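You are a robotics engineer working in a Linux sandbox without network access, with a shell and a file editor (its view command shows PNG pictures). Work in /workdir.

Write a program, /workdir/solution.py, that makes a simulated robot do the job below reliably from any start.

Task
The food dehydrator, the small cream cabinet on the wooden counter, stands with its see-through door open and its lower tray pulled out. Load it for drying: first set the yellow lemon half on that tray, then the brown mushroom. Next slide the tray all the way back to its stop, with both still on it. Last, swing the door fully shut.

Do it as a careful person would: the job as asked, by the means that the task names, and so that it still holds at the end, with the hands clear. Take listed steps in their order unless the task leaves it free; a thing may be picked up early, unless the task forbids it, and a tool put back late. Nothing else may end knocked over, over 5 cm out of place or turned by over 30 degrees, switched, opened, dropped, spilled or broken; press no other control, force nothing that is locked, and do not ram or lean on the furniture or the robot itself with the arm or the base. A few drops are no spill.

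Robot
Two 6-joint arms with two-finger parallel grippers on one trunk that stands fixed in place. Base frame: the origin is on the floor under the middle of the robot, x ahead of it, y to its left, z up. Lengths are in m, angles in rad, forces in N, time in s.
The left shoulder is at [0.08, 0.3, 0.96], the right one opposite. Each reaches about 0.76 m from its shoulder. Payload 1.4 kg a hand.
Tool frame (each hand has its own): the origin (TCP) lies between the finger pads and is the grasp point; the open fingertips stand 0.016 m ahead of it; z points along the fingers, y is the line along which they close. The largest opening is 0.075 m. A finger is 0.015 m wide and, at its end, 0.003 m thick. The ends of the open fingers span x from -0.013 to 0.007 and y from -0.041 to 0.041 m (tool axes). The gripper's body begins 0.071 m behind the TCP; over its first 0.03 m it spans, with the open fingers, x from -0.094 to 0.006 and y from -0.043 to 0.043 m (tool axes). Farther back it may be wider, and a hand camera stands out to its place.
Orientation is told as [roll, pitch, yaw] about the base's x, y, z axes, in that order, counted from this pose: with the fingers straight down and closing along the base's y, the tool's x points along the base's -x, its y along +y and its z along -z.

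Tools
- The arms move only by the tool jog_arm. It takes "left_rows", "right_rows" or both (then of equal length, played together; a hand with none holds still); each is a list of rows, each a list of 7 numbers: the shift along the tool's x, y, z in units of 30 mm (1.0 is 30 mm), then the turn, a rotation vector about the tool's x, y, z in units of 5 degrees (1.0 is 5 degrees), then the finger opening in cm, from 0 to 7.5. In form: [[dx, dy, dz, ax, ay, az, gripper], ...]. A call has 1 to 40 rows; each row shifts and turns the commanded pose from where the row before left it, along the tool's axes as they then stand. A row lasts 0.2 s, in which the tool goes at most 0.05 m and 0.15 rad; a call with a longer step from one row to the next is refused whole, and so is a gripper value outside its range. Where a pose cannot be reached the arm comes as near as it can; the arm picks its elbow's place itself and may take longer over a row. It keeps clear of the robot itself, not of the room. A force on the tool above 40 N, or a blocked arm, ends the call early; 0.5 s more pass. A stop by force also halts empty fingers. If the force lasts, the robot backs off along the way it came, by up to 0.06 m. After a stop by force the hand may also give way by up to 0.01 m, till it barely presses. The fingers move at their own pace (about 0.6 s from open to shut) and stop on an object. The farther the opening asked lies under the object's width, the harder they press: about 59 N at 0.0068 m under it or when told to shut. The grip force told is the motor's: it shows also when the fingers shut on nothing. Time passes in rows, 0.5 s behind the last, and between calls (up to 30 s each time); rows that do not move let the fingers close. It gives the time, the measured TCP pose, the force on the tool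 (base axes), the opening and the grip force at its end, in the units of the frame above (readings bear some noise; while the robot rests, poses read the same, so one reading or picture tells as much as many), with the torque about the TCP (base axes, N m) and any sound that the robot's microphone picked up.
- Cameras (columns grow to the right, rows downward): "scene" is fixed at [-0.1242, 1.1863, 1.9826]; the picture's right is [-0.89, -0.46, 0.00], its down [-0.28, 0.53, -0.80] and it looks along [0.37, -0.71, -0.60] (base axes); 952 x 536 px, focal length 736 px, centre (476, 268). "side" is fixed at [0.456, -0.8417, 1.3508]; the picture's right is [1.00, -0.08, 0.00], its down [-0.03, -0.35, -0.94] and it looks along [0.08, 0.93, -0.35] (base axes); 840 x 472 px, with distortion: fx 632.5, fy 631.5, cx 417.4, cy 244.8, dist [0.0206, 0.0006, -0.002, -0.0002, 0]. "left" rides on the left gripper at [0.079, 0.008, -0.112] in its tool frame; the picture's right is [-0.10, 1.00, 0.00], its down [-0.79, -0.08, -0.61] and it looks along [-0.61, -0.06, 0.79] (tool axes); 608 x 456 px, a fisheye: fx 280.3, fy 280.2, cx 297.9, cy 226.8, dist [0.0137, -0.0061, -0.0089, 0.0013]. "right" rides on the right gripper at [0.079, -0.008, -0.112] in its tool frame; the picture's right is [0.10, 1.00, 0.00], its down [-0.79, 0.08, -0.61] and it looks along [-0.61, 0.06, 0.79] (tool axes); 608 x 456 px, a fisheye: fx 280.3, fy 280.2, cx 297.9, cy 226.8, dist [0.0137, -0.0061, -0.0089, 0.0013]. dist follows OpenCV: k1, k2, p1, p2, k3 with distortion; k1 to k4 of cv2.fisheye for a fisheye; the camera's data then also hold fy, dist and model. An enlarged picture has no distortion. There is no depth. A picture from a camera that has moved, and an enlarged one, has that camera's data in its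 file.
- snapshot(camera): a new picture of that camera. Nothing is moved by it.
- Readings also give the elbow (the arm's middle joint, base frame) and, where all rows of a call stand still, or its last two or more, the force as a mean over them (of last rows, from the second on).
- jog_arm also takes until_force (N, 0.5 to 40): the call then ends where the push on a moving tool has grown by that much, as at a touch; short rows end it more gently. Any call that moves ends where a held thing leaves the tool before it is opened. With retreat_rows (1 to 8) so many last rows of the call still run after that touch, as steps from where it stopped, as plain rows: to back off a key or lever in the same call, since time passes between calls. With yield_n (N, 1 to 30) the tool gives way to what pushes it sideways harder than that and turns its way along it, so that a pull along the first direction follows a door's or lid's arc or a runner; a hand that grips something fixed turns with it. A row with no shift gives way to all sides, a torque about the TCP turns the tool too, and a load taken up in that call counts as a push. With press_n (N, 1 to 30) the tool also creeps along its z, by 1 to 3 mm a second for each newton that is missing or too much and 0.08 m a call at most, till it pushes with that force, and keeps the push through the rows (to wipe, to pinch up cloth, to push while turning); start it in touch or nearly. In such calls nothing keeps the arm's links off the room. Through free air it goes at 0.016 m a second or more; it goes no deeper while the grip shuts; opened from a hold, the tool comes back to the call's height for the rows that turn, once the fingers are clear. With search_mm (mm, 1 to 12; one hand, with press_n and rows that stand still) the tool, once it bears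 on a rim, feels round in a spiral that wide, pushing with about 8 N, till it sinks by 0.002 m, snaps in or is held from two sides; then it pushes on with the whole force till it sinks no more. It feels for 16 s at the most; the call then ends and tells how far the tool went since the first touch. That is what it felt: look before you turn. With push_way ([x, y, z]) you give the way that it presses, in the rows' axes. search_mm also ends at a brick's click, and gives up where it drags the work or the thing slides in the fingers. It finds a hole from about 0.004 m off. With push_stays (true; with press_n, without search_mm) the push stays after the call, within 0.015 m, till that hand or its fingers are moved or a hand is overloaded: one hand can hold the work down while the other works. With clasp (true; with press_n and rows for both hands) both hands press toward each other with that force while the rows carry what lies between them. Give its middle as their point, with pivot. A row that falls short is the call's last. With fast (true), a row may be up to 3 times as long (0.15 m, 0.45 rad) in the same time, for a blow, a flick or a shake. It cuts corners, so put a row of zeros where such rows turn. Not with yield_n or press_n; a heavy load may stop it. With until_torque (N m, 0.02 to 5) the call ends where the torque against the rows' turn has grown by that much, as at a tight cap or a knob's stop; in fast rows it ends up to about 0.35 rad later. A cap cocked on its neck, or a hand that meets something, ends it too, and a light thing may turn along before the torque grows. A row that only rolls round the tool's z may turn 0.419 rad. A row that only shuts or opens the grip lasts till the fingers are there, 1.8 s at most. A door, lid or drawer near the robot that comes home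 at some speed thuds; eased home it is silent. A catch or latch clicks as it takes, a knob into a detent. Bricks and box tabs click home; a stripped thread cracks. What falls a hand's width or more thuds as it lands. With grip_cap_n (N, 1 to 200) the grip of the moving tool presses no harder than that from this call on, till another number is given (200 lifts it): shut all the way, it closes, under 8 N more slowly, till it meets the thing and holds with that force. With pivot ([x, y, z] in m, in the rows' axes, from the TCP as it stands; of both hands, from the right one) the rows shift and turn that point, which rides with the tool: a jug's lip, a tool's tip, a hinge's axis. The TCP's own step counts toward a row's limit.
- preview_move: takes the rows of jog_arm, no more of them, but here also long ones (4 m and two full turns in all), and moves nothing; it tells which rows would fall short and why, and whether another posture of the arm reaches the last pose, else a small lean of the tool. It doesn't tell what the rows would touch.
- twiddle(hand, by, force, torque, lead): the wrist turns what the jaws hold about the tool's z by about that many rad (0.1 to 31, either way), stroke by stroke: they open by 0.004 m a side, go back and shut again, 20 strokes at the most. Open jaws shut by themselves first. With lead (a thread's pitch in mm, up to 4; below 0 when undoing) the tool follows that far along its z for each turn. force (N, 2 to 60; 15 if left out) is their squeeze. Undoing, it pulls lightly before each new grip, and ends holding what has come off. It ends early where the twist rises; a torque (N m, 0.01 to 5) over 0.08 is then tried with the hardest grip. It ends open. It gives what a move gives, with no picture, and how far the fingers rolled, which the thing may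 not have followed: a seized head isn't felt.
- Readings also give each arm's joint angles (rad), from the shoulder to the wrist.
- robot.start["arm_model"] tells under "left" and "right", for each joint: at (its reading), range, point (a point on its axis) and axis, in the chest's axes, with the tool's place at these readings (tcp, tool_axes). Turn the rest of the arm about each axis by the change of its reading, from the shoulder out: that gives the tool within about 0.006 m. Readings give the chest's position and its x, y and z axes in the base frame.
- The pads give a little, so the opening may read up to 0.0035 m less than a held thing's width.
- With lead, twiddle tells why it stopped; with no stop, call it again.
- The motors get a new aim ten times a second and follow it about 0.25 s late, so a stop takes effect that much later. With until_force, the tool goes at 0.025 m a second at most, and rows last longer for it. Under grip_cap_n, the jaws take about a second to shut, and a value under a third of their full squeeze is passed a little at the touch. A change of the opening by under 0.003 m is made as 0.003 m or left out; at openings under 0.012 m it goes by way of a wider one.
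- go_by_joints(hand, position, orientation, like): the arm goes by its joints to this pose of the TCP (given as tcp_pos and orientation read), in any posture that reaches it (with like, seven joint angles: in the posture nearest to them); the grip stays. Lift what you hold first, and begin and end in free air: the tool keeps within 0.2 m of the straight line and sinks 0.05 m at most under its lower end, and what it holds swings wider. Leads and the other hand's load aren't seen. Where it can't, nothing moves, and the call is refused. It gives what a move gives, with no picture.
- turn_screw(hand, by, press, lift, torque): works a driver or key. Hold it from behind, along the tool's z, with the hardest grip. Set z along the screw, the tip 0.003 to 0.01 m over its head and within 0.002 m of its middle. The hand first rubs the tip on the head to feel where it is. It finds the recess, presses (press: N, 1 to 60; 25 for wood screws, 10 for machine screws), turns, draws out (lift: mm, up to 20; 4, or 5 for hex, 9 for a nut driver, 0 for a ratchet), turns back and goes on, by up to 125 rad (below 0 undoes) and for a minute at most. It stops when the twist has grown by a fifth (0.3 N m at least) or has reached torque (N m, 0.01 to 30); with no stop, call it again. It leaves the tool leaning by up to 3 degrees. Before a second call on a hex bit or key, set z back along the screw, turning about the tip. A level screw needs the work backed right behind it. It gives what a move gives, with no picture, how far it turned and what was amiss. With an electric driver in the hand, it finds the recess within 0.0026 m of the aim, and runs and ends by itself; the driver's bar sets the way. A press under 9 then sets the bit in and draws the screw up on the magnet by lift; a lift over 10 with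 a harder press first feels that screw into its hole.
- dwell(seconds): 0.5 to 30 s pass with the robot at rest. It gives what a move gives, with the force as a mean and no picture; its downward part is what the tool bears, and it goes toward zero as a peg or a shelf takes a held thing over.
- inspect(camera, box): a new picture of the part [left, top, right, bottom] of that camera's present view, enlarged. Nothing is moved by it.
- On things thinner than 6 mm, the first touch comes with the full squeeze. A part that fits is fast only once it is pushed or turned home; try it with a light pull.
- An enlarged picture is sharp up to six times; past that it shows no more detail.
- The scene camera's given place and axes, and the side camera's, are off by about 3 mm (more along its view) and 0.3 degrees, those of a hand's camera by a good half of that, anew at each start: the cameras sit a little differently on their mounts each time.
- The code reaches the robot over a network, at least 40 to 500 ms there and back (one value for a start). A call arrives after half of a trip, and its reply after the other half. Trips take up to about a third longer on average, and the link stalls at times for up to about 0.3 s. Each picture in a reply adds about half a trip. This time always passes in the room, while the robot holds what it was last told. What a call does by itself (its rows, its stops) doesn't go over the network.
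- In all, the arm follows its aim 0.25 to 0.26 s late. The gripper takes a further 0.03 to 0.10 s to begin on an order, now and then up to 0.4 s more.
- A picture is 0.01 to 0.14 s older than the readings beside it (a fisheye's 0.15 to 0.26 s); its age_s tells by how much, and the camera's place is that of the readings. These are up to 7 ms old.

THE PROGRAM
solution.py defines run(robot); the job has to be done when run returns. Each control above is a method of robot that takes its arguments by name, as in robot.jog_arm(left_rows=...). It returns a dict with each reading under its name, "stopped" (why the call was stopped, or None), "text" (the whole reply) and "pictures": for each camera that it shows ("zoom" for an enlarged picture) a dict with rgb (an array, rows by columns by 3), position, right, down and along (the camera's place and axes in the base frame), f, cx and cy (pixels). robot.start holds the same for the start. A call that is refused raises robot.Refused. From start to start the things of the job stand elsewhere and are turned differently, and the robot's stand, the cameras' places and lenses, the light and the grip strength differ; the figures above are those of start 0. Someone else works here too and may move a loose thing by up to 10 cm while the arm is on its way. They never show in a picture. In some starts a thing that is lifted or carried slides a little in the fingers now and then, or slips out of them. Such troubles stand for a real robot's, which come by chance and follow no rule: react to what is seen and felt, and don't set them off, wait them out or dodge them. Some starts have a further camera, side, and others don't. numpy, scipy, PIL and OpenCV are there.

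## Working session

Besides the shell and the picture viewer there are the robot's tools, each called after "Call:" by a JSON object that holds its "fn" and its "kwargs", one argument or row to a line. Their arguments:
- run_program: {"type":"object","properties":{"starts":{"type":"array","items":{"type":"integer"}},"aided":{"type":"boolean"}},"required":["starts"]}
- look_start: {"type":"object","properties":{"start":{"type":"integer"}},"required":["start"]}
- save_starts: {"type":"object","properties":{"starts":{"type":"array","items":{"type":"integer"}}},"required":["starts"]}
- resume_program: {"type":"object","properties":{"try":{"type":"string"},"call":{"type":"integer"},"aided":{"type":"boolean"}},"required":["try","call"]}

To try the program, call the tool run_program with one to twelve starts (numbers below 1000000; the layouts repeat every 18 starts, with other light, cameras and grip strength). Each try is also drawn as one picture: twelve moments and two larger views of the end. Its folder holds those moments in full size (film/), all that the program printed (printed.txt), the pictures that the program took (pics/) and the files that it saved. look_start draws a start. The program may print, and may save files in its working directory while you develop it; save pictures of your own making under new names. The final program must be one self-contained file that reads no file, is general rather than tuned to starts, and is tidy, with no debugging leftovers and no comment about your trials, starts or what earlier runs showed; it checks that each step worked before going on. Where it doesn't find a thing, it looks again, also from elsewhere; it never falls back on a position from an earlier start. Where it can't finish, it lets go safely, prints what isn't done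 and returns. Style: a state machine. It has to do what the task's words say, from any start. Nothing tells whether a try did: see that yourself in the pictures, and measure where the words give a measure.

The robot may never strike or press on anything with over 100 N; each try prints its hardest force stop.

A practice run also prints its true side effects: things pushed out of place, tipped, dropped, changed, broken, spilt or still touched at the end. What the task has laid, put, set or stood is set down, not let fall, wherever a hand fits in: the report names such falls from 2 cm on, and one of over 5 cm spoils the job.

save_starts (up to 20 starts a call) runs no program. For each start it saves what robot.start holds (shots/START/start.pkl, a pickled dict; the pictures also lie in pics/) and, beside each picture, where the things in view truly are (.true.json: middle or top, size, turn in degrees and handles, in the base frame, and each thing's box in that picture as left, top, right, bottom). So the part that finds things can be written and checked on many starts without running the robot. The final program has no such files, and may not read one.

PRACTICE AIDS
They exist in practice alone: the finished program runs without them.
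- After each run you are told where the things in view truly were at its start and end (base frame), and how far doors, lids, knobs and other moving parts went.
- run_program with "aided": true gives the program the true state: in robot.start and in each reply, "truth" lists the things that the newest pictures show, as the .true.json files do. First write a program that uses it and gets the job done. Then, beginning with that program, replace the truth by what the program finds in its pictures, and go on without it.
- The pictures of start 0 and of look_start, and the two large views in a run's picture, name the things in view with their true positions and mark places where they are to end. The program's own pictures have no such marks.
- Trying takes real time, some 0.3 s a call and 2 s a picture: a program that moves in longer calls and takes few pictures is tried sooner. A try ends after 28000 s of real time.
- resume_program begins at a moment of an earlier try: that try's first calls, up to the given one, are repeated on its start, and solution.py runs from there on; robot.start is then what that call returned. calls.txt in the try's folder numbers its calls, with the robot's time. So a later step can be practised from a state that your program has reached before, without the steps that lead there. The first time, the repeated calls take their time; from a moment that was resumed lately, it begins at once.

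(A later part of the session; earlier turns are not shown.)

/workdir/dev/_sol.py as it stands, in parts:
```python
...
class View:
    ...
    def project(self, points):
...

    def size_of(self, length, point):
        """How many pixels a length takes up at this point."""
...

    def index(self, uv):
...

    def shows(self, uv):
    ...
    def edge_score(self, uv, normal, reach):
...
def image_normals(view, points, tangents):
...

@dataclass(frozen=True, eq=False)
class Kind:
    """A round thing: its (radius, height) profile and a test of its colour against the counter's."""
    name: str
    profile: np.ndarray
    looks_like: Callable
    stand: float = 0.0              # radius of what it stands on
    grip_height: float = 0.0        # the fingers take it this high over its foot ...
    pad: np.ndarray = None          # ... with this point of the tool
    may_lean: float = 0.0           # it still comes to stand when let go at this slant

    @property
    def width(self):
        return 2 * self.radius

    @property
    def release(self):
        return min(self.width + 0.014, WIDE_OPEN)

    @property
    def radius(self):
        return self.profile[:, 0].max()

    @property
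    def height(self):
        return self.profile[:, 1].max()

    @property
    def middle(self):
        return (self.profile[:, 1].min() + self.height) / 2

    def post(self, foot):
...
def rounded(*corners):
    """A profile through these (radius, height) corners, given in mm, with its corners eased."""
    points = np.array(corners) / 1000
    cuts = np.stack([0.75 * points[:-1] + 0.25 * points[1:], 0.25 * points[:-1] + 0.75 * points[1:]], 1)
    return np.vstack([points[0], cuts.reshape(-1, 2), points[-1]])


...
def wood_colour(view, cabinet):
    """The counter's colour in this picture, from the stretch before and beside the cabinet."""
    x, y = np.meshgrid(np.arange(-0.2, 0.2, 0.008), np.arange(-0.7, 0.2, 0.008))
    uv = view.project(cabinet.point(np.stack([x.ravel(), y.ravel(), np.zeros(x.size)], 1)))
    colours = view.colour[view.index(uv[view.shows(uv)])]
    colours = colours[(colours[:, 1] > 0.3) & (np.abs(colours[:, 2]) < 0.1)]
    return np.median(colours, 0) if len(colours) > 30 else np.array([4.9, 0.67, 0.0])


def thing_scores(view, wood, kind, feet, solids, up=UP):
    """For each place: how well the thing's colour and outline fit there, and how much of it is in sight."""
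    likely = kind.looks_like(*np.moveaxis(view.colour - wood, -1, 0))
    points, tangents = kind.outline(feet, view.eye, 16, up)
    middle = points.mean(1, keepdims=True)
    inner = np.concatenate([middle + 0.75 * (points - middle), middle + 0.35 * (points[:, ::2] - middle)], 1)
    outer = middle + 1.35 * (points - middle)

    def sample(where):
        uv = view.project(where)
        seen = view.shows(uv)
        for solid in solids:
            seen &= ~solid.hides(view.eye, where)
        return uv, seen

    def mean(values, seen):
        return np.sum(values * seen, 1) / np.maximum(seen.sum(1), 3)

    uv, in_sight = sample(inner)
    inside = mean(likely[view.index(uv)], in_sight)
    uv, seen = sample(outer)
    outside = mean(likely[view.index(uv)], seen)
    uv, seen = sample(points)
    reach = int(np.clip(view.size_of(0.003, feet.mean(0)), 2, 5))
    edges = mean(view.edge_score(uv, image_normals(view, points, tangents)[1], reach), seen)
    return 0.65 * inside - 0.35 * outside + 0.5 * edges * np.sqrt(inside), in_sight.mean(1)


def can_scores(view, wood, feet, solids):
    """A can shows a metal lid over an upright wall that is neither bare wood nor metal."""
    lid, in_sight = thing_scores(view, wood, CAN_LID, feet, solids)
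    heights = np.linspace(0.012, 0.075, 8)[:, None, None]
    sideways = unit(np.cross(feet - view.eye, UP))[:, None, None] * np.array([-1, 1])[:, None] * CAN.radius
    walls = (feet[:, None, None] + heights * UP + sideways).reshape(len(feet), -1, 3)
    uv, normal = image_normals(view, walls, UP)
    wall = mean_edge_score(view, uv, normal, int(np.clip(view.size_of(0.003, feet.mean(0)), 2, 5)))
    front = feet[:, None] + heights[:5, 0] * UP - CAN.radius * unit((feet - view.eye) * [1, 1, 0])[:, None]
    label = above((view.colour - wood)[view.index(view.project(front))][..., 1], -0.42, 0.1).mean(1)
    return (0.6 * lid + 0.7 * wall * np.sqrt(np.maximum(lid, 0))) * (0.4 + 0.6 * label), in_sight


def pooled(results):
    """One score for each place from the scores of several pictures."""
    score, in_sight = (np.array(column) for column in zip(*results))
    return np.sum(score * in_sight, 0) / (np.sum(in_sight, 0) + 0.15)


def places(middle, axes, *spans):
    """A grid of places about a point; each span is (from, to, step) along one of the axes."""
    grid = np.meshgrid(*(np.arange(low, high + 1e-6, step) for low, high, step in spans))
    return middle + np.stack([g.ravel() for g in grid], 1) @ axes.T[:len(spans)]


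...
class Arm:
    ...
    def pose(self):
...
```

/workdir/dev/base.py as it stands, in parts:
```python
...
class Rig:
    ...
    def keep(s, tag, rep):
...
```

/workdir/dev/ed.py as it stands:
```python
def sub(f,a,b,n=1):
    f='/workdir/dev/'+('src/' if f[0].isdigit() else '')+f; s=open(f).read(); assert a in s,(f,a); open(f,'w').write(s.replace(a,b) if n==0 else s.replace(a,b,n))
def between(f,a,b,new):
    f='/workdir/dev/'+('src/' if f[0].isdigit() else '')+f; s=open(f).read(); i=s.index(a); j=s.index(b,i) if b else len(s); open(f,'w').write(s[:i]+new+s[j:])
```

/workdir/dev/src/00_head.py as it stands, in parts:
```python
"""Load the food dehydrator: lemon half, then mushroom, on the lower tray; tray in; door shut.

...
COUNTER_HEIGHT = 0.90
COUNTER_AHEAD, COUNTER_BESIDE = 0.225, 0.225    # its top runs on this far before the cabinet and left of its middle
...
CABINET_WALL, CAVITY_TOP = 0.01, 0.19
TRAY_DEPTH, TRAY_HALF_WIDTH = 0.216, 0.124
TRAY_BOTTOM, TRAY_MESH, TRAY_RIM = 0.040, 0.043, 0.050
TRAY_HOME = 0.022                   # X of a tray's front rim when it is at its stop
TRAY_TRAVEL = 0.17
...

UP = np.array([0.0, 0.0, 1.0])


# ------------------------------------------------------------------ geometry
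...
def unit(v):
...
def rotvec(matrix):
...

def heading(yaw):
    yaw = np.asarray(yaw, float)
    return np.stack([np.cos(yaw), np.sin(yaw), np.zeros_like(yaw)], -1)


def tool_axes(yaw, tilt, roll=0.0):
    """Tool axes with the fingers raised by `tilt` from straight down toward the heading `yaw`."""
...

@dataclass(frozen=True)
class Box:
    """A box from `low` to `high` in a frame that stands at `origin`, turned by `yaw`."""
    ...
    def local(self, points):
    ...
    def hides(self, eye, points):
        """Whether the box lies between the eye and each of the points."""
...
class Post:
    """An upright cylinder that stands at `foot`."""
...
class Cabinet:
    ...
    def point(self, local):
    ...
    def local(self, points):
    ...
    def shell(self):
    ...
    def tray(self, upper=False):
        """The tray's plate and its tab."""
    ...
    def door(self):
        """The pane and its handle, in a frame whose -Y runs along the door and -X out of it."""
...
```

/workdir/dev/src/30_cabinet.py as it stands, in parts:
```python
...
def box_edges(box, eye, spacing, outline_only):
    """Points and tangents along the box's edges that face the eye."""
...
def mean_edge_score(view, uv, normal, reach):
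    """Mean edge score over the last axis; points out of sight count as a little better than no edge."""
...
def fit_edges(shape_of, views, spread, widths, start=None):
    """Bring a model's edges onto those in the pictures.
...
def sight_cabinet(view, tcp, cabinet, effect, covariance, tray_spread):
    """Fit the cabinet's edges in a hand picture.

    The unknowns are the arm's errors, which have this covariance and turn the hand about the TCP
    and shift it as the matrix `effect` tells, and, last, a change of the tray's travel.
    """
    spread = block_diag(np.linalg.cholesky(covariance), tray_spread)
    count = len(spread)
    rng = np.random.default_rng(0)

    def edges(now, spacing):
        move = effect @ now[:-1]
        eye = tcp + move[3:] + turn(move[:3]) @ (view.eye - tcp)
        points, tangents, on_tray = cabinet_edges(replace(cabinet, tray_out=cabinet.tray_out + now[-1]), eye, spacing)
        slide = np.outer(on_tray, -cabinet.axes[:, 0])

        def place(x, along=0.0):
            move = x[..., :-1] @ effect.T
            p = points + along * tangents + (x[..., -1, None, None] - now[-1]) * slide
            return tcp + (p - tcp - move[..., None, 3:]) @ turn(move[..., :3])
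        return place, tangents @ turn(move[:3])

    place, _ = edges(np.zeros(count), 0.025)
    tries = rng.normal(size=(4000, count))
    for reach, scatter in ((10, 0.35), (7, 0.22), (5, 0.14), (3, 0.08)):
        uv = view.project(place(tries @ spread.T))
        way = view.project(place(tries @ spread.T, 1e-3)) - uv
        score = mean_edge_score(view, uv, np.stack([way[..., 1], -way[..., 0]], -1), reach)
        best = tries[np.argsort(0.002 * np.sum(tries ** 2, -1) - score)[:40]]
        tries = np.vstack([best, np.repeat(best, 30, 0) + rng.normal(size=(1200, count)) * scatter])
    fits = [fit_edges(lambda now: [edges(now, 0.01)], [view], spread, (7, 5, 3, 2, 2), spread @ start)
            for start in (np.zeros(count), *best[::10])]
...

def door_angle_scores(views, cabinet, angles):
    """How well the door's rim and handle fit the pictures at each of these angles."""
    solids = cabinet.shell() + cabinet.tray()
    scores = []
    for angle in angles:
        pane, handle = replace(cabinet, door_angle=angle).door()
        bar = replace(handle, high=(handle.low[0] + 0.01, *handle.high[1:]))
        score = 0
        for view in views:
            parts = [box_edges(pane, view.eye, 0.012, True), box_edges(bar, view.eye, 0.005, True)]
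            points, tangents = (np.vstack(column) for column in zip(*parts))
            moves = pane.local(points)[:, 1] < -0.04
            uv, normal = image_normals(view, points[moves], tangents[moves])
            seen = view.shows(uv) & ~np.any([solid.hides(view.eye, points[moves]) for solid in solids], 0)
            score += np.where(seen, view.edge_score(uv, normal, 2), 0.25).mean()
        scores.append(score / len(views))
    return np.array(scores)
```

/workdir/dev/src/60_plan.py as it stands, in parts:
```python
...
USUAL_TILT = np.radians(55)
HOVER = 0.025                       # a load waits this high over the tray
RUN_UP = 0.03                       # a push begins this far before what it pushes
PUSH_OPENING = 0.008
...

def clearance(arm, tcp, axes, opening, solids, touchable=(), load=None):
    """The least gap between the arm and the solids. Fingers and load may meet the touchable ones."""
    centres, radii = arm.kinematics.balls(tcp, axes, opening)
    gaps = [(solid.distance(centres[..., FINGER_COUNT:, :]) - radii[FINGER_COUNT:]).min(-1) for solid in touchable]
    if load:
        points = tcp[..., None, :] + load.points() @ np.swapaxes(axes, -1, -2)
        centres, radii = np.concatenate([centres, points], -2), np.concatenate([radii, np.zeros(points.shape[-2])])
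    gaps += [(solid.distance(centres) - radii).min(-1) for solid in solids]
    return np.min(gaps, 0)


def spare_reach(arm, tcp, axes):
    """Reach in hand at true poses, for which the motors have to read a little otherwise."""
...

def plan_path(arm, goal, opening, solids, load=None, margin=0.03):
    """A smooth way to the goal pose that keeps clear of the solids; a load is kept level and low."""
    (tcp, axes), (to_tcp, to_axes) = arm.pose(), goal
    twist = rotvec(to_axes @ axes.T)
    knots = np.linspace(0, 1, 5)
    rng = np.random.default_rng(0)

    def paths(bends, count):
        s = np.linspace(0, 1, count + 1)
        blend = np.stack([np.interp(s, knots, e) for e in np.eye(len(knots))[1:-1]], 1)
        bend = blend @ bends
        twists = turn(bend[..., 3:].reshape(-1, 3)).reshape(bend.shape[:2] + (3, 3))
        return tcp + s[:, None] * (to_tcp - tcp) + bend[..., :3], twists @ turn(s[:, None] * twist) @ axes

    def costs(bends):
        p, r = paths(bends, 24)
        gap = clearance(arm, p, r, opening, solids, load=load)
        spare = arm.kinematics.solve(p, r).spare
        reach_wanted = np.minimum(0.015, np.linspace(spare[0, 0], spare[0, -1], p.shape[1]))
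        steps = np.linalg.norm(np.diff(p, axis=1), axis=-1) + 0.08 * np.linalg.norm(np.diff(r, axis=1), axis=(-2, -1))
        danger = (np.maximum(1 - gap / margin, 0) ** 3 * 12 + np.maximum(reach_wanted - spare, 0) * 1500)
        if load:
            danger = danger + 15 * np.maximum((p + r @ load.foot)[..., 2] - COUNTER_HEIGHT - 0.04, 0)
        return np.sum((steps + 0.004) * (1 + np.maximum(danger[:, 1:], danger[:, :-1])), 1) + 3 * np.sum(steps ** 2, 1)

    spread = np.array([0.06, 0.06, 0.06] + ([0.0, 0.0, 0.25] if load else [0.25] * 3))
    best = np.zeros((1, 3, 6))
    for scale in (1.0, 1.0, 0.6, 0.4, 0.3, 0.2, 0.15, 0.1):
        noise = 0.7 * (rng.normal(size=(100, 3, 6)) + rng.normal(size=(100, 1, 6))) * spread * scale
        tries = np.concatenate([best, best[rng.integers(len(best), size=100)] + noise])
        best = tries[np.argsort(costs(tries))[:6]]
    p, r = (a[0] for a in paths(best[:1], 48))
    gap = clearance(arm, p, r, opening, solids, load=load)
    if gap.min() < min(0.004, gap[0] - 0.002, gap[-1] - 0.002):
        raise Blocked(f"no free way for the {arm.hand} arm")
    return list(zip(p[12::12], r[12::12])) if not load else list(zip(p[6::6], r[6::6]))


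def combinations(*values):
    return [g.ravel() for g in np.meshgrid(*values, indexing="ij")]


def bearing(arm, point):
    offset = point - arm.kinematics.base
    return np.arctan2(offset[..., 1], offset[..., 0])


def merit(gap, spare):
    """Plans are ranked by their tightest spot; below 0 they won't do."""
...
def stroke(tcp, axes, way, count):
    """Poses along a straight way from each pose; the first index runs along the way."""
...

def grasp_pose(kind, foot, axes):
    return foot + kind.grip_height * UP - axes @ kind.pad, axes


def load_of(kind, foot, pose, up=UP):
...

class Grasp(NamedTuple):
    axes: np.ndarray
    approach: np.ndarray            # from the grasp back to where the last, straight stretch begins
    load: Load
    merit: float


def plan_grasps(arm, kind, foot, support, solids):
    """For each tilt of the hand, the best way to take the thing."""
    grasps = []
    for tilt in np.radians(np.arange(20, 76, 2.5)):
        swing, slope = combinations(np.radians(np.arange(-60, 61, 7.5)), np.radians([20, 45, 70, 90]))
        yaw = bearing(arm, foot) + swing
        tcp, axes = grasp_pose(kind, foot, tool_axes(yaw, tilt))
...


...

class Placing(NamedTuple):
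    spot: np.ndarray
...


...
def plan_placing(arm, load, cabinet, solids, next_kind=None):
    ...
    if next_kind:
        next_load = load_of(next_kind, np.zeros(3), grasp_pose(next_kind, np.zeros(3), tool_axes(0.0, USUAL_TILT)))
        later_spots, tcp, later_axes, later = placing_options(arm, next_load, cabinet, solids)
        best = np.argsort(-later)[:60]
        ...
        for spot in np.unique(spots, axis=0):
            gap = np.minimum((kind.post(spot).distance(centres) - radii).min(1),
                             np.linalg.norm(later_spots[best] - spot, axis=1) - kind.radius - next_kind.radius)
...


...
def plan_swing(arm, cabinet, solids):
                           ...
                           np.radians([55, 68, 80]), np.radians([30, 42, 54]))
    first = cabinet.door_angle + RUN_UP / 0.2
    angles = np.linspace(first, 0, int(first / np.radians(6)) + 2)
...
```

View /workdir/dev/a.png

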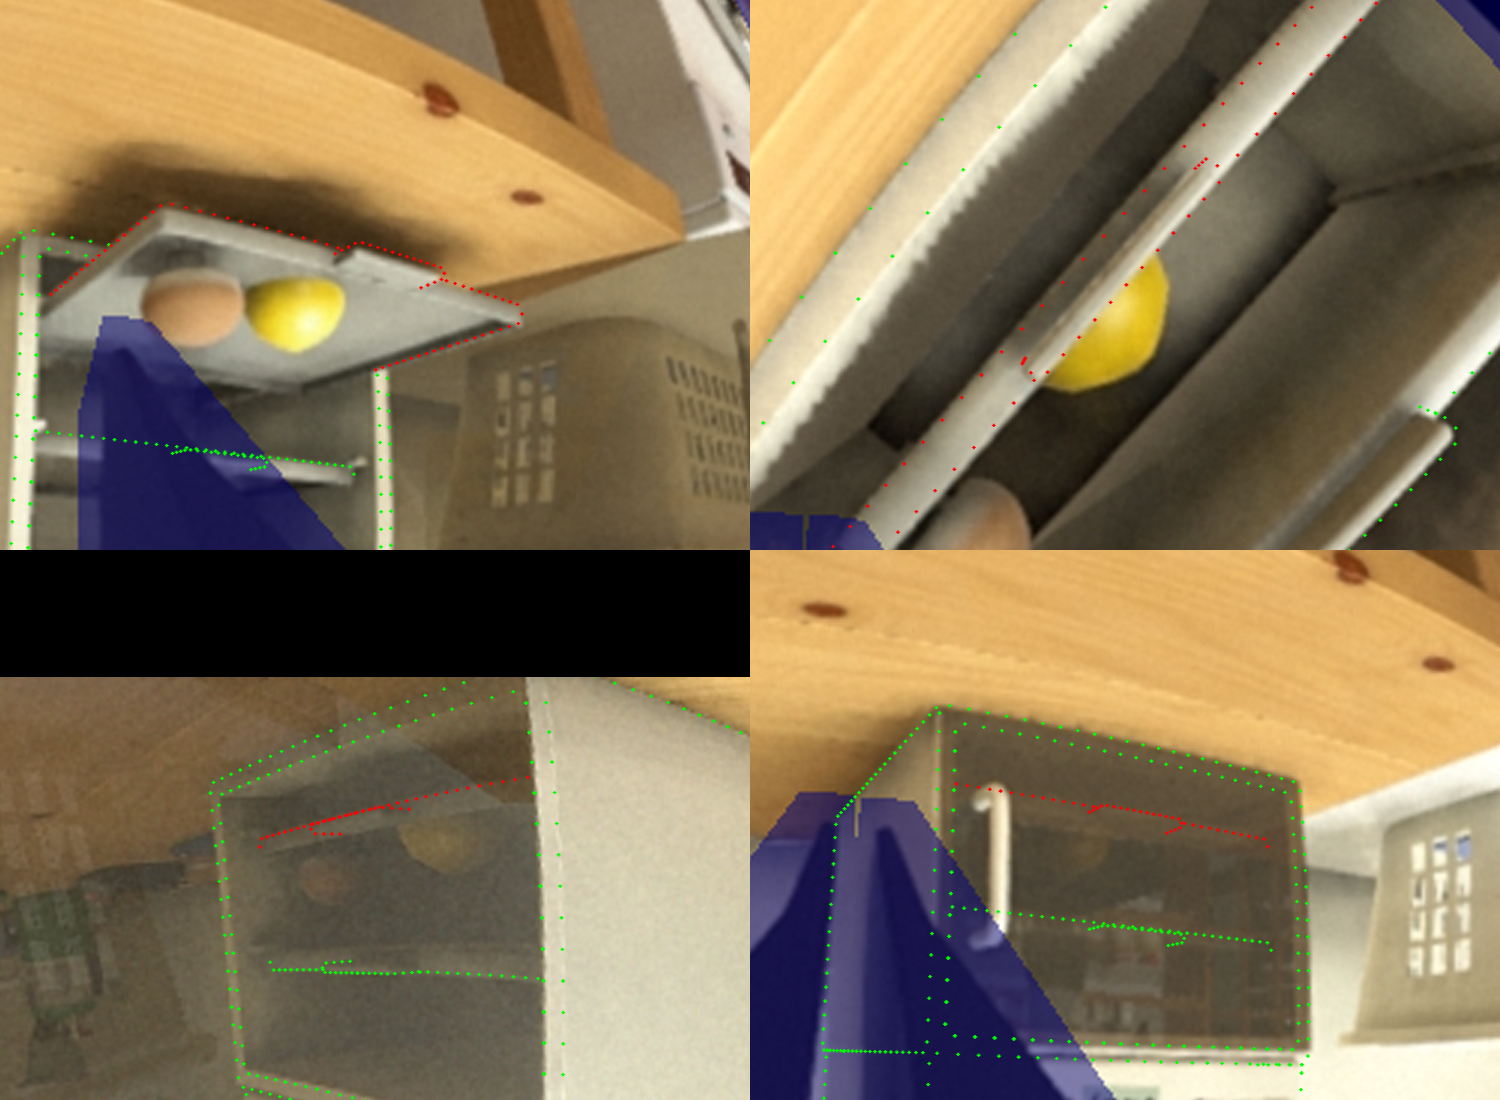

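```bash
cd /workdir/dev; cp -r src src_v1; cat > src/40_things.py <<'E'


# ------------------------------------------------------------------ finding loose things

def above(value, limit, softness):
    return 0.5 + 0.5 * np.tanh((value - limit) / softness)


def looks_like_lemon(brightness, warmth, redness):
    return above(-redness, 0.11, 0.04) * above(warmth, -0.25, 0.1) * above(brightness, -1.3, 0.2)


def looks_like_mushroom(brightness, warmth, redness):
    return (above(redness, 0.028, 0.014) * above(-redness, -0.15, 0.03)
            * above(warmth, -0.36, 0.07) * above(-warmth, -0.16, 0.07) * above(brightness, -1.4, 0.2))


def looks_like_metal(brightness, warmth, redness):
    return above(-warmth, 0.3, 0.1) * above(warmth, -0.95, 0.1) * above(brightness, -0.9, 0.2)


@dataclass(frozen=True, eq=False)
class Kind:
    """A round thing: its (radius, height) profile and a test of its colour against the counter's."""
    name: str
    profile: np.ndarray
    looks_like: Callable
    stand: float = 0.0              # radius of what it stands on
    tumbles: tuple = ()             # the slants at which it may come to lie after a fall
    grip_height: float = 0.0        # the fingers take it this high over its base ...
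    pad: np.ndarray = None          # ... with this point of the tool ...
    squeeze: float = 0.0            # ... and this force (N)
    may_lean: float = 0.0           # it still comes to stand when let go at this slant

    @property
    def radius(self):
        return self.profile[:, 0].max()

    @property
    def width(self):
        return 2 * self.radius

    @property
    def release(self):
        return min(self.width + 0.016, WIDE_OPEN)

    @property
    def height(self):
        return self.profile[:, 1].max()

    @property
    def middle(self):
        return (self.profile[:, 1].min() + self.height) / 2

    def depth(self, axis):
        """How far the thing reaches below its middle when its axis points this way."""
        rise = axis[..., 2:]
        hull = np.vstack([[self.stand, 0.0], self.profile])
        return np.max(np.sqrt(np.maximum(1 - rise ** 2, 0)) * hull[:, 0] - rise * (hull[:, 1] - self.middle), -1)

    def outline(self, middle, axis, eye, count):
        """Points round the thing's silhouette, and the tangents there."""
        sight = middle - eye
        distance = np.linalg.norm(sight, axis=-1)[..., None, None]
        ahead = unit(sight)[..., None, :]
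        side = unit(np.cross(ahead, axis))
        angle = ((np.arange(count) + 0.5) * 2 * np.pi / count)[:, None]
        outward = np.cos(angle) * side + np.sin(angle) * np.cross(side, ahead)
        normal = unit(outward - self.radius / distance * ahead)
        rise = normal @ axis
        level = normal - rise[..., None] * axis
        support = np.stack([np.linalg.norm(level, axis=-1), rise], -1) @ self.profile.T
        rim = self.profile[np.argmax(support, -1)] - [0, self.middle]
        return middle[..., None, :] + rim[..., :1] * unit(level) + rim[..., 1:] * axis, np.cross(ahead, outward)


@dataclass(frozen=True, eq=False)
class Food:
    """A thing of this kind where it was seen."""
    kind: Kind
    middle: np.ndarray
    axis: np.ndarray

    @classmethod
    def resting(cls, kind, spot, axis=UP):
        return cls(kind, spot + kind.depth(axis) * UP, axis)

    @property
    def foot(self):
        return self.middle - self.kind.depth(self.axis) * UP

    def bulk(self):
        return Post(self.foot, self.kind.radius + 0.001, self.kind.depth(self.axis) + self.kind.depth(-self.axis))


def rounded(*corners):
    """A profile through these (radius, height) corners, given in mm, with its corners eased."""
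    points = np.array(corners) / 1000
    cuts = np.stack([0.75 * points[:-1] + 0.25 * points[1:], 0.25 * points[:-1] + 0.75 * points[1:]], 1)
    return np.vstack([points[0], cuts.reshape(-1, 2), points[-1]])


LEMON = Kind("lemon half",
             rounded((27.4, 0), (27.2, 5), (25.9, 10), (23.6, 14.7), (19.8, 19.5), (11.5, 24.5), (4.8, 28.3), (1, 29.3)),
             looks_like_lemon, stand=0.027, tumbles=(np.radians(155),),
             grip_height=0.011, pad=np.array([-0.001, 0.0, 0.011]), squeeze=4.5, may_lean=np.radians(18))
MUSHROOM = Kind("mushroom",
                rounded((19.3, 15), (21.2, 16), (23.4, 20), (24.2, 25), (23.4, 30), (21, 35), (16, 39.5), (1, 44.5)),
                looks_like_mushroom, stand=0.009, tumbles=(np.radians(45), np.radians(170)),
                grip_height=0.026, pad=np.array([-0.003, 0.0, 0.005]), squeeze=1.8, may_lean=np.radians(6))
CAN_RADIUS, CAN_HEIGHT = 0.0265, 0.088
CAN_LID = Kind("lid", np.array([[0.022, 0.0]]), looks_like_metal)


def wood_colour(view, cabinet):
    """The counter's colour in this picture, from the stretch before and beside the cabinet."""
    uv = view.project(places(cabinet.origin, cabinet.axes, (-0.2, 0.2, 0.008), (-0.7, 0.2, 0.008)))
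    colours = view.colour[view.index(uv[view.shows(uv)])]
    colours = colours[(colours[:, 1] > 0.3) & (np.abs(colours[:, 2]) < 0.1)]
    return np.median(colours, 0) if len(colours) > 30 else np.array([4.9, 0.67, 0.0])


def places(middle, axes, *spans):
    """A grid of places about a point; each span is (from, to, step) along one of the axes."""
    grid = combinations(*(np.arange(low, high + 1e-6, step) for low, high, step in spans))
    return middle + np.stack(grid, 1) @ axes.T[:len(spans)]


def thing_scores(view, wood, kind, middles, axis, solids):
    """For each place: how well the thing's colour and outline fit there, and how much of it is in sight."""
    points, tangents = kind.outline(middles, axis, view.eye, 16)
    middle = points.mean(1, keepdims=True)
    inner = np.concatenate([middle + 0.75 * (points - middle), middle + 0.35 * (points[:, ::2] - middle)], 1)
    outer = middle + 1.35 * (points - middle)

    def sample(where):
        uv = view.project(where)
        seen = view.shows(uv)
        for solid in solids:
            seen &= ~solid.hides(view.eye, where)
        return uv, seen

    def mean(values, seen):
        return np.sum(values * seen, 1) / np.maximum(seen.sum(1), 3)

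    def likeness(uv):
        return kind.looks_like(*np.moveaxis(view.colour[view.index(uv)] - wood, -1, 0))

    uv, in_sight = sample(inner)
    inside = mean(likeness(uv), in_sight)
    uv, seen = sample(outer)
    outside = mean(likeness(uv), seen)
    uv, seen = sample(points)
    reach = int(np.clip(view.size_of(0.003, middles.mean(0)), 2, 5))
    edges = mean(view.edge_score(uv, image_normals(view, points, tangents)[1], reach), seen)
    return 0.65 * inside - 0.35 * outside + 0.5 * edges * np.sqrt(inside), in_sight.mean(1)


def can_scores(view, wood, feet, solids):
    """A can shows a metal lid over an upright wall that is neither bare wood nor metal."""
    lid, in_sight = thing_scores(view, wood, CAN_LID, feet + CAN_HEIGHT * UP, UP, solids)
    heights = np.linspace(0.012, 0.075, 8)[:, None, None]
    sideways = unit(np.cross(feet - view.eye, UP))[:, None, None] * np.array([-1, 1])[:, None] * CAN_RADIUS
    walls = (feet[:, None, None] + heights * UP + sideways).reshape(len(feet), -1, 3)
    uv, normal = image_normals(view, walls, UP)
    wall = mean_edge_score(view, uv, normal, int(np.clip(view.size_of(0.003, feet.mean(0)), 2, 5)))
    front = feet[:, None] + heights[:5, 0] * UP - CAN_RADIUS * unit((feet - view.eye) * [1, 1, 0])[:, None]
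    label = above((view.colour[view.index(view.project(front))] - wood)[..., 1], -0.42, 0.1).mean(1)
    return (0.6 * lid + 0.7 * wall * np.sqrt(np.maximum(lid, 0))) * (0.4 + 0.6 * label), in_sight


def pooled(results):
    """One score for each place from the scores of several pictures."""
    score, in_sight = (np.array(column) for column in zip(*results))
    return np.sum(score * in_sight, 0) / (np.sum(in_sight, 0) + 0.15)


def peaks(points, score, apart, least):
    """The points with the best scores over `least`, none of them nearer to another than `apart`."""
    score, found = score.copy(), []
    while score.max() > least:
        found.append(points[np.argmax(score)])
        score[np.linalg.norm(points - found[-1], axis=1) < apart] = least
    return found


def fit_food(views, food, spread, solids=()):
    """Fit the food's outline; returns it at its new place, and the share of the outline that was found."""
    def shape_of(now):
        shapes = []
        for view in views:
            points, tangents = food.kind.outline(food.middle + now, food.axis, view.eye, 60)
            seen = ~np.any([np.zeros(60, bool)] + [solid.hides(view.eye, points) for solid in solids], 0)
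            shapes.append((lambda x, p=points[seen]: p + x - now, tangents[seen]))
        return shapes

    x, _, share = fit_edges(shape_of, views, np.diag(spread), (7, 5, 3, 2, 2))
    return replace(food, middle=food.middle + x), share


def find_food(views, cabinet, kind):
    """The thing where it likeliest lies, on the counter or on the tray, and its score."""
    inset = 0.02
    spots = np.vstack([
        places(cabinet.origin, cabinet.axes, (-COUNTER_AHEAD, 0.16, 0.007), (-0.72, 0.14, 0.007)),
        places(cabinet.point([cabinet.tray_front, 0, TRAY_MESH]), cabinet.axes,
               (inset, TRAY_DEPTH - inset, 0.007), (inset - TRAY_HALF_WIDTH, TRAY_HALF_WIDTH - inset, 0.007))])
    plate = cabinet.tray()[0]
    solids = cabinet.shell() + [replace(plate, high=(*plate.high[:2], TRAY_MESH)), cabinet.tray(upper=True)[0]]
    woods = [wood_colour(view, cabinet) for view in views]

    def scores(where, axis):
        middles = where + kind.depth(axis) * UP
        return pooled([thing_scores(view, wood, kind, middles, axis, solids) for view, wood in zip(views, woods)])

    score = scores(spots, UP)
    spots = np.vstack([places(spot, cabinet.axes, *[(-0.012, 0.012, 0.003)] * 2)
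                       for spot in peaks(spots, score, 0.03, score.max() - 0.15)[:5]])
    axes = [UP] + [np.cos(slant) * UP + np.sin(slant) * heading(yaw)
                   for slant in kind.tumbles for yaw in np.radians(np.arange(0, 360, 30))]
    table = np.array([scores(spots, axis) - (0 if axis is UP else 0.04) for axis in axes])
    lie, spot = np.unravel_index(np.argmax(table), table.shape)
    food, _ = fit_food(views, Food.resting(kind, spots[spot], axes[lie]), [0.005, 0.005, 0.001], solids)
    return food, table.max()


def find_cans(views, cabinet):
    feet = places(cabinet.origin, cabinet.axes, (-COUNTER_AHEAD, 0.1, 0.006), (-0.75, -0.16, 0.006))
    score = pooled([can_scores(view, wood_colour(view, cabinet), feet, cabinet.shell()) for view in views])
    return [Post(foot, CAN_RADIUS, CAN_HEIGHT) for foot in peaks(feet, score, 2 * CAN_RADIUS, 0.45)]


def spot_food(view, cabinet, food):
    """Where a hand picture shows the food; None if it isn't near where it is expected."""
    ahead = unit(food.middle - view.eye)
    side = unit(np.cross(ahead, UP))
    middles = places(food.middle, np.stack([ahead, side, np.cross(side, ahead)], 1),
                     (-0.02, 0.02, 0.005), (-0.021, 0.021, 0.003), (-0.015, 0.015, 0.003))
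    score = pooled([thing_scores(view, wood_colour(view, cabinet), food.kind, middles, food.axis, [])])
    best = np.argmax(score - 4 * np.linalg.norm(middles - food.middle, axis=1))
    found, share = fit_food([view], replace(food, middle=middles[best]), [0.004] * 3)
    sure = score[best] > 0.5 and share > 0.68 if food.axis[2] > 0.9 else score[best] > 0.25 and share > 0.45
    return found if sure else None
E
python3 - <<'E'
import sys; sys.path.insert(0,'/workdir/dev')
from ed import *
sub('00_head.py',"TRAY_DEPTH, TRAY_HALF_WIDTH = 0.216, 0.124","TRAY_DEPTH, TRAY_HALF_WIDTH = 0.212, 0.124")
sub('00_head.py',"TRAY_HOME = 0.022 ","TRAY_HOME = 0.024 ")
sub('00_head.py','''def heading(yaw):''','''def combinations(*values):
    return [grid.ravel() for grid in np.meshgrid(*values, indexing="ij")]


def heading(yaw):''')
between('60_plan.py','def combinations','def bearing','')
between('60_plan.py','@dataclass(frozen=True)\nclass Load','def clearance','''@dataclass(frozen=True, eq=False)
class Load:
    """Food in the hand. All is in the tool frame; `plumb` was upright while the food still rested."""
    kind: Kind
    middle: np.ndarray
    axis: np.ndarray
    plumb: np.ndarray

    @classmethod
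    def of(cls, food, pose):
        tcp, axes = pose
        return cls(food.kind, (food.middle - tcp) @ axes, food.axis @ axes, UP @ axes)

    def at(self, pose):
        tcp, axes = pose
        return Food(self.kind, tcp + axes @ self.middle, axes @ self.axis)

    @property
    def level_tilt(self):
        """The hand's tilt at which the food lies as it lay."""
        return np.arctan2(-self.plumb[0], -self.plumb[2])

    def points(self):
        kind = self.kind
        side = unit(np.cross(self.axis, [0.01, 1.0, 0.0]))
        ring = heading(np.arange(8) * np.pi / 4)[:, :2] @ np.stack([side, np.cross(self.axis, side)])
        rims = [(kind.stand, 0.0), *kind.profile[[0, 6, -1]]]
        return self.middle + np.vstack([r * ring + (z - kind.middle) * self.axis for r, z in rims])


''')
sub('60_plan.py',"def plan_path(arm, goal, opening, solids, load=None, margin=0.03):","def plan_path(arm, goal, solids, load=None, margin=0.03):")
sub('60_plan.py',"""    (tcp, axes), (to_tcp, to_axes) = arm.pose(), goal
    twist = rotvec(to_axes @ axes.T)
    knots = np.linspace(0, 1, 5)
    rng = np.random.default_rng(0)
""","""    (tcp, axes), (to_tcp, to_axes), opening = arm.pose(), goal, arm.width
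    twist = rotvec(to_axes @ axes.T)
    knots = np.linspace(0, 1, 5)
""")
sub('60_plan.py',"np.maximum((p + r @ load.foot)[..., 2] - COUNTER_HEIGHT - 0.04, 0)","np.maximum((p + r @ load.middle)[..., 2] - load.kind.middle - CARRY_HEIGHT, 0)")
sub('60_plan.py',"rng.normal(size=(100, 3, 6)) + rng.normal(size=(100, 1, 6))","RANDOM.normal(size=(100, 3, 6)) + RANDOM.normal(size=(100, 1, 6))")
sub('60_plan.py',"best[rng.integers","best[RANDOM.integers")
sub('30_cabinet.py',"    rng = np.random.default_rng(0)\n","")
sub('30_cabinet.py',"rng.normal","RANDOM.normal",0)
sub('00_head.py',"UP = np.array([0.0, 0.0, 1.0])\n","UP = np.array([0.0, 0.0, 1.0])\nRANDOM = np.random.default_rng(0)\n")
sub('60_plan.py',"HOVER = 0.025                       # a load waits this high over the tray\nRUN_UP = 0.03 ","CARRY_HEIGHT = COUNTER_HEIGHT + 0.04\nHOVER = 0.028                       # a load waits this high over the tray\nRUN_UP = 0.04 ")
between('60_plan.py','def grasp_pose','class Grasp','''def grasp_pose(food, axes):
    kind = food.kind
    return food.middle + (kind.grip_height - kind.middle) * food.axis - axes @ kind.pad, axes


''')
between('60_plan.py','def plan_grasps','class Placing','''def plan_grasps(arm, food, support, solids):
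    """For each tilt of the hand, the best way to take the food."""
    grasps = []
    for tilt in np.radians(np.arange(20, 76, 2.5)):
        swing, slope = combinations(np.radians(np.arange(-60, 61, 7.5)), np.radians([20, 45, 70, 90]))
        yaw = bearing(arm, food.middle) + swing
        tcp, axes = grasp_pose(food, tool_axes(yaw, tilt))
        approach = 0.055 * (np.sin(slope)[:, None] * UP - np.cos(slope)[:, None] * heading(yaw))
        line, along = stroke(tcp, axes, approach, 5)
        load = Load.of(Food.resting(food.kind, food.foot), (tcp[0], axes[0]))
        gap = np.minimum(clearance(arm, line, along, food.kind.release, solids, [support]).min(0),
                         clearance(arm, line[2:], along[2:], food.kind.width, solids, load=load).min(0))
        score = merit(gap, spare_reach(arm, line, along).min(0))
        score -= 0.003 * np.abs(swing) + 0.002 * np.abs(slope - 0.9) + 0.02 * (axes[:, :, 1] @ food.axis) ** 2
        k = np.argmax(score)
        grasps.append(Grasp(axes[k], approach[k], Load.of(food, (tcp[k], axes[k])), score[k]))
    return grasps


def resting_pose(load, spot, axes):
    """The pose in which the load just touches the surface at the spot."""
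    return spot + load.kind.depth(axes @ load.axis)[..., None] * UP - axes @ load.middle, axes


''')
sub('60_plan.py',"        next_load = load_of(next_kind, np.zeros(3), grasp_pose(next_kind, np.zeros(3), tool_axes(0.0, USUAL_TILT)))\n","        sample = Food.resting(next_kind, np.zeros(3))\n        next_load = Load.of(sample, grasp_pose(sample, tool_axes(0.0, USUAL_TILT)))\n")
sub('60_plan.py',"(kind.post(spot).distance(centres)","(Food.resting(kind, spot).bulk().distance(centres)")
sub('60_plan.py',"first = cabinet.door_angle + RUN_UP / 0.2","first = cabinet.door_angle + np.radians(9)")
between('30_cabinet.py','def door_angle_scores',None,'''def outline_score(views, boxes, solids, keep):
    """How well those points of the boxes' outlines that `keep` picks lie on edges in the pictures."""
    scores = []
    for view in views:
        parts = [box_edges(box, view.eye, spacing, True) for box, spacing in zip(boxes, (0.012, 0.005))]
        points, tangents = (np.vstack(column) for column in zip(*parts))
        points, tangents = points[keep(points)], tangents[keep(points)]
        uv, normal = image_normals(view, points, tangents)
        seen = view.shows(uv) & ~np.any([solid.hides(view.eye, points) for solid in solids], 0)
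        scores.append(np.where(seen, view.edge_score(uv, normal, 2), 0.25).mean())
    return np.mean(scores)


def door_score(views, cabinet):
    """How well the door's rim and handle fit the pictures."""
    pane, handle = cabinet.door()
    bar = replace(handle, high=(handle.low[0] + 0.01, *handle.high[1:]))
    return outline_score(views, [pane, bar], cabinet.shell() + cabinet.tray(), lambda p: pane.local(p)[:, 1] < -0.04)


def tray_score(views, cabinet):
    """How well the lower tray's front rim and tab fit the pictures."""
    return outline_score(views, cabinet.tray(), cabinet.shell() + cabinet.tray(upper=True),
                         lambda p: cabinet.local(p)[:, 0] < cabinet.tray_front + 0.001)


def find_door(views, cabinet, angles, bias=0.0):
    """The cabinet with its door at the likeliest of these angles; `bias` favours the wider ones."""
    options = [replace(cabinet, door_angle=angle) for angle in angles]
    return max(options, key=lambda option: door_score(views, option) + bias * option.door_angle)


def find_tray(views, cabinet):
    """The cabinet with its lower tray at the likeliest place along its runners."""
    options = [replace(cabinet, tray_out=travel) for travel in np.arange(-0.004, TRAY_TRAVEL, 0.002)]
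    return max(options, key=lambda option: tray_score(views, option))
''')
E
```

```text
(no output)
```

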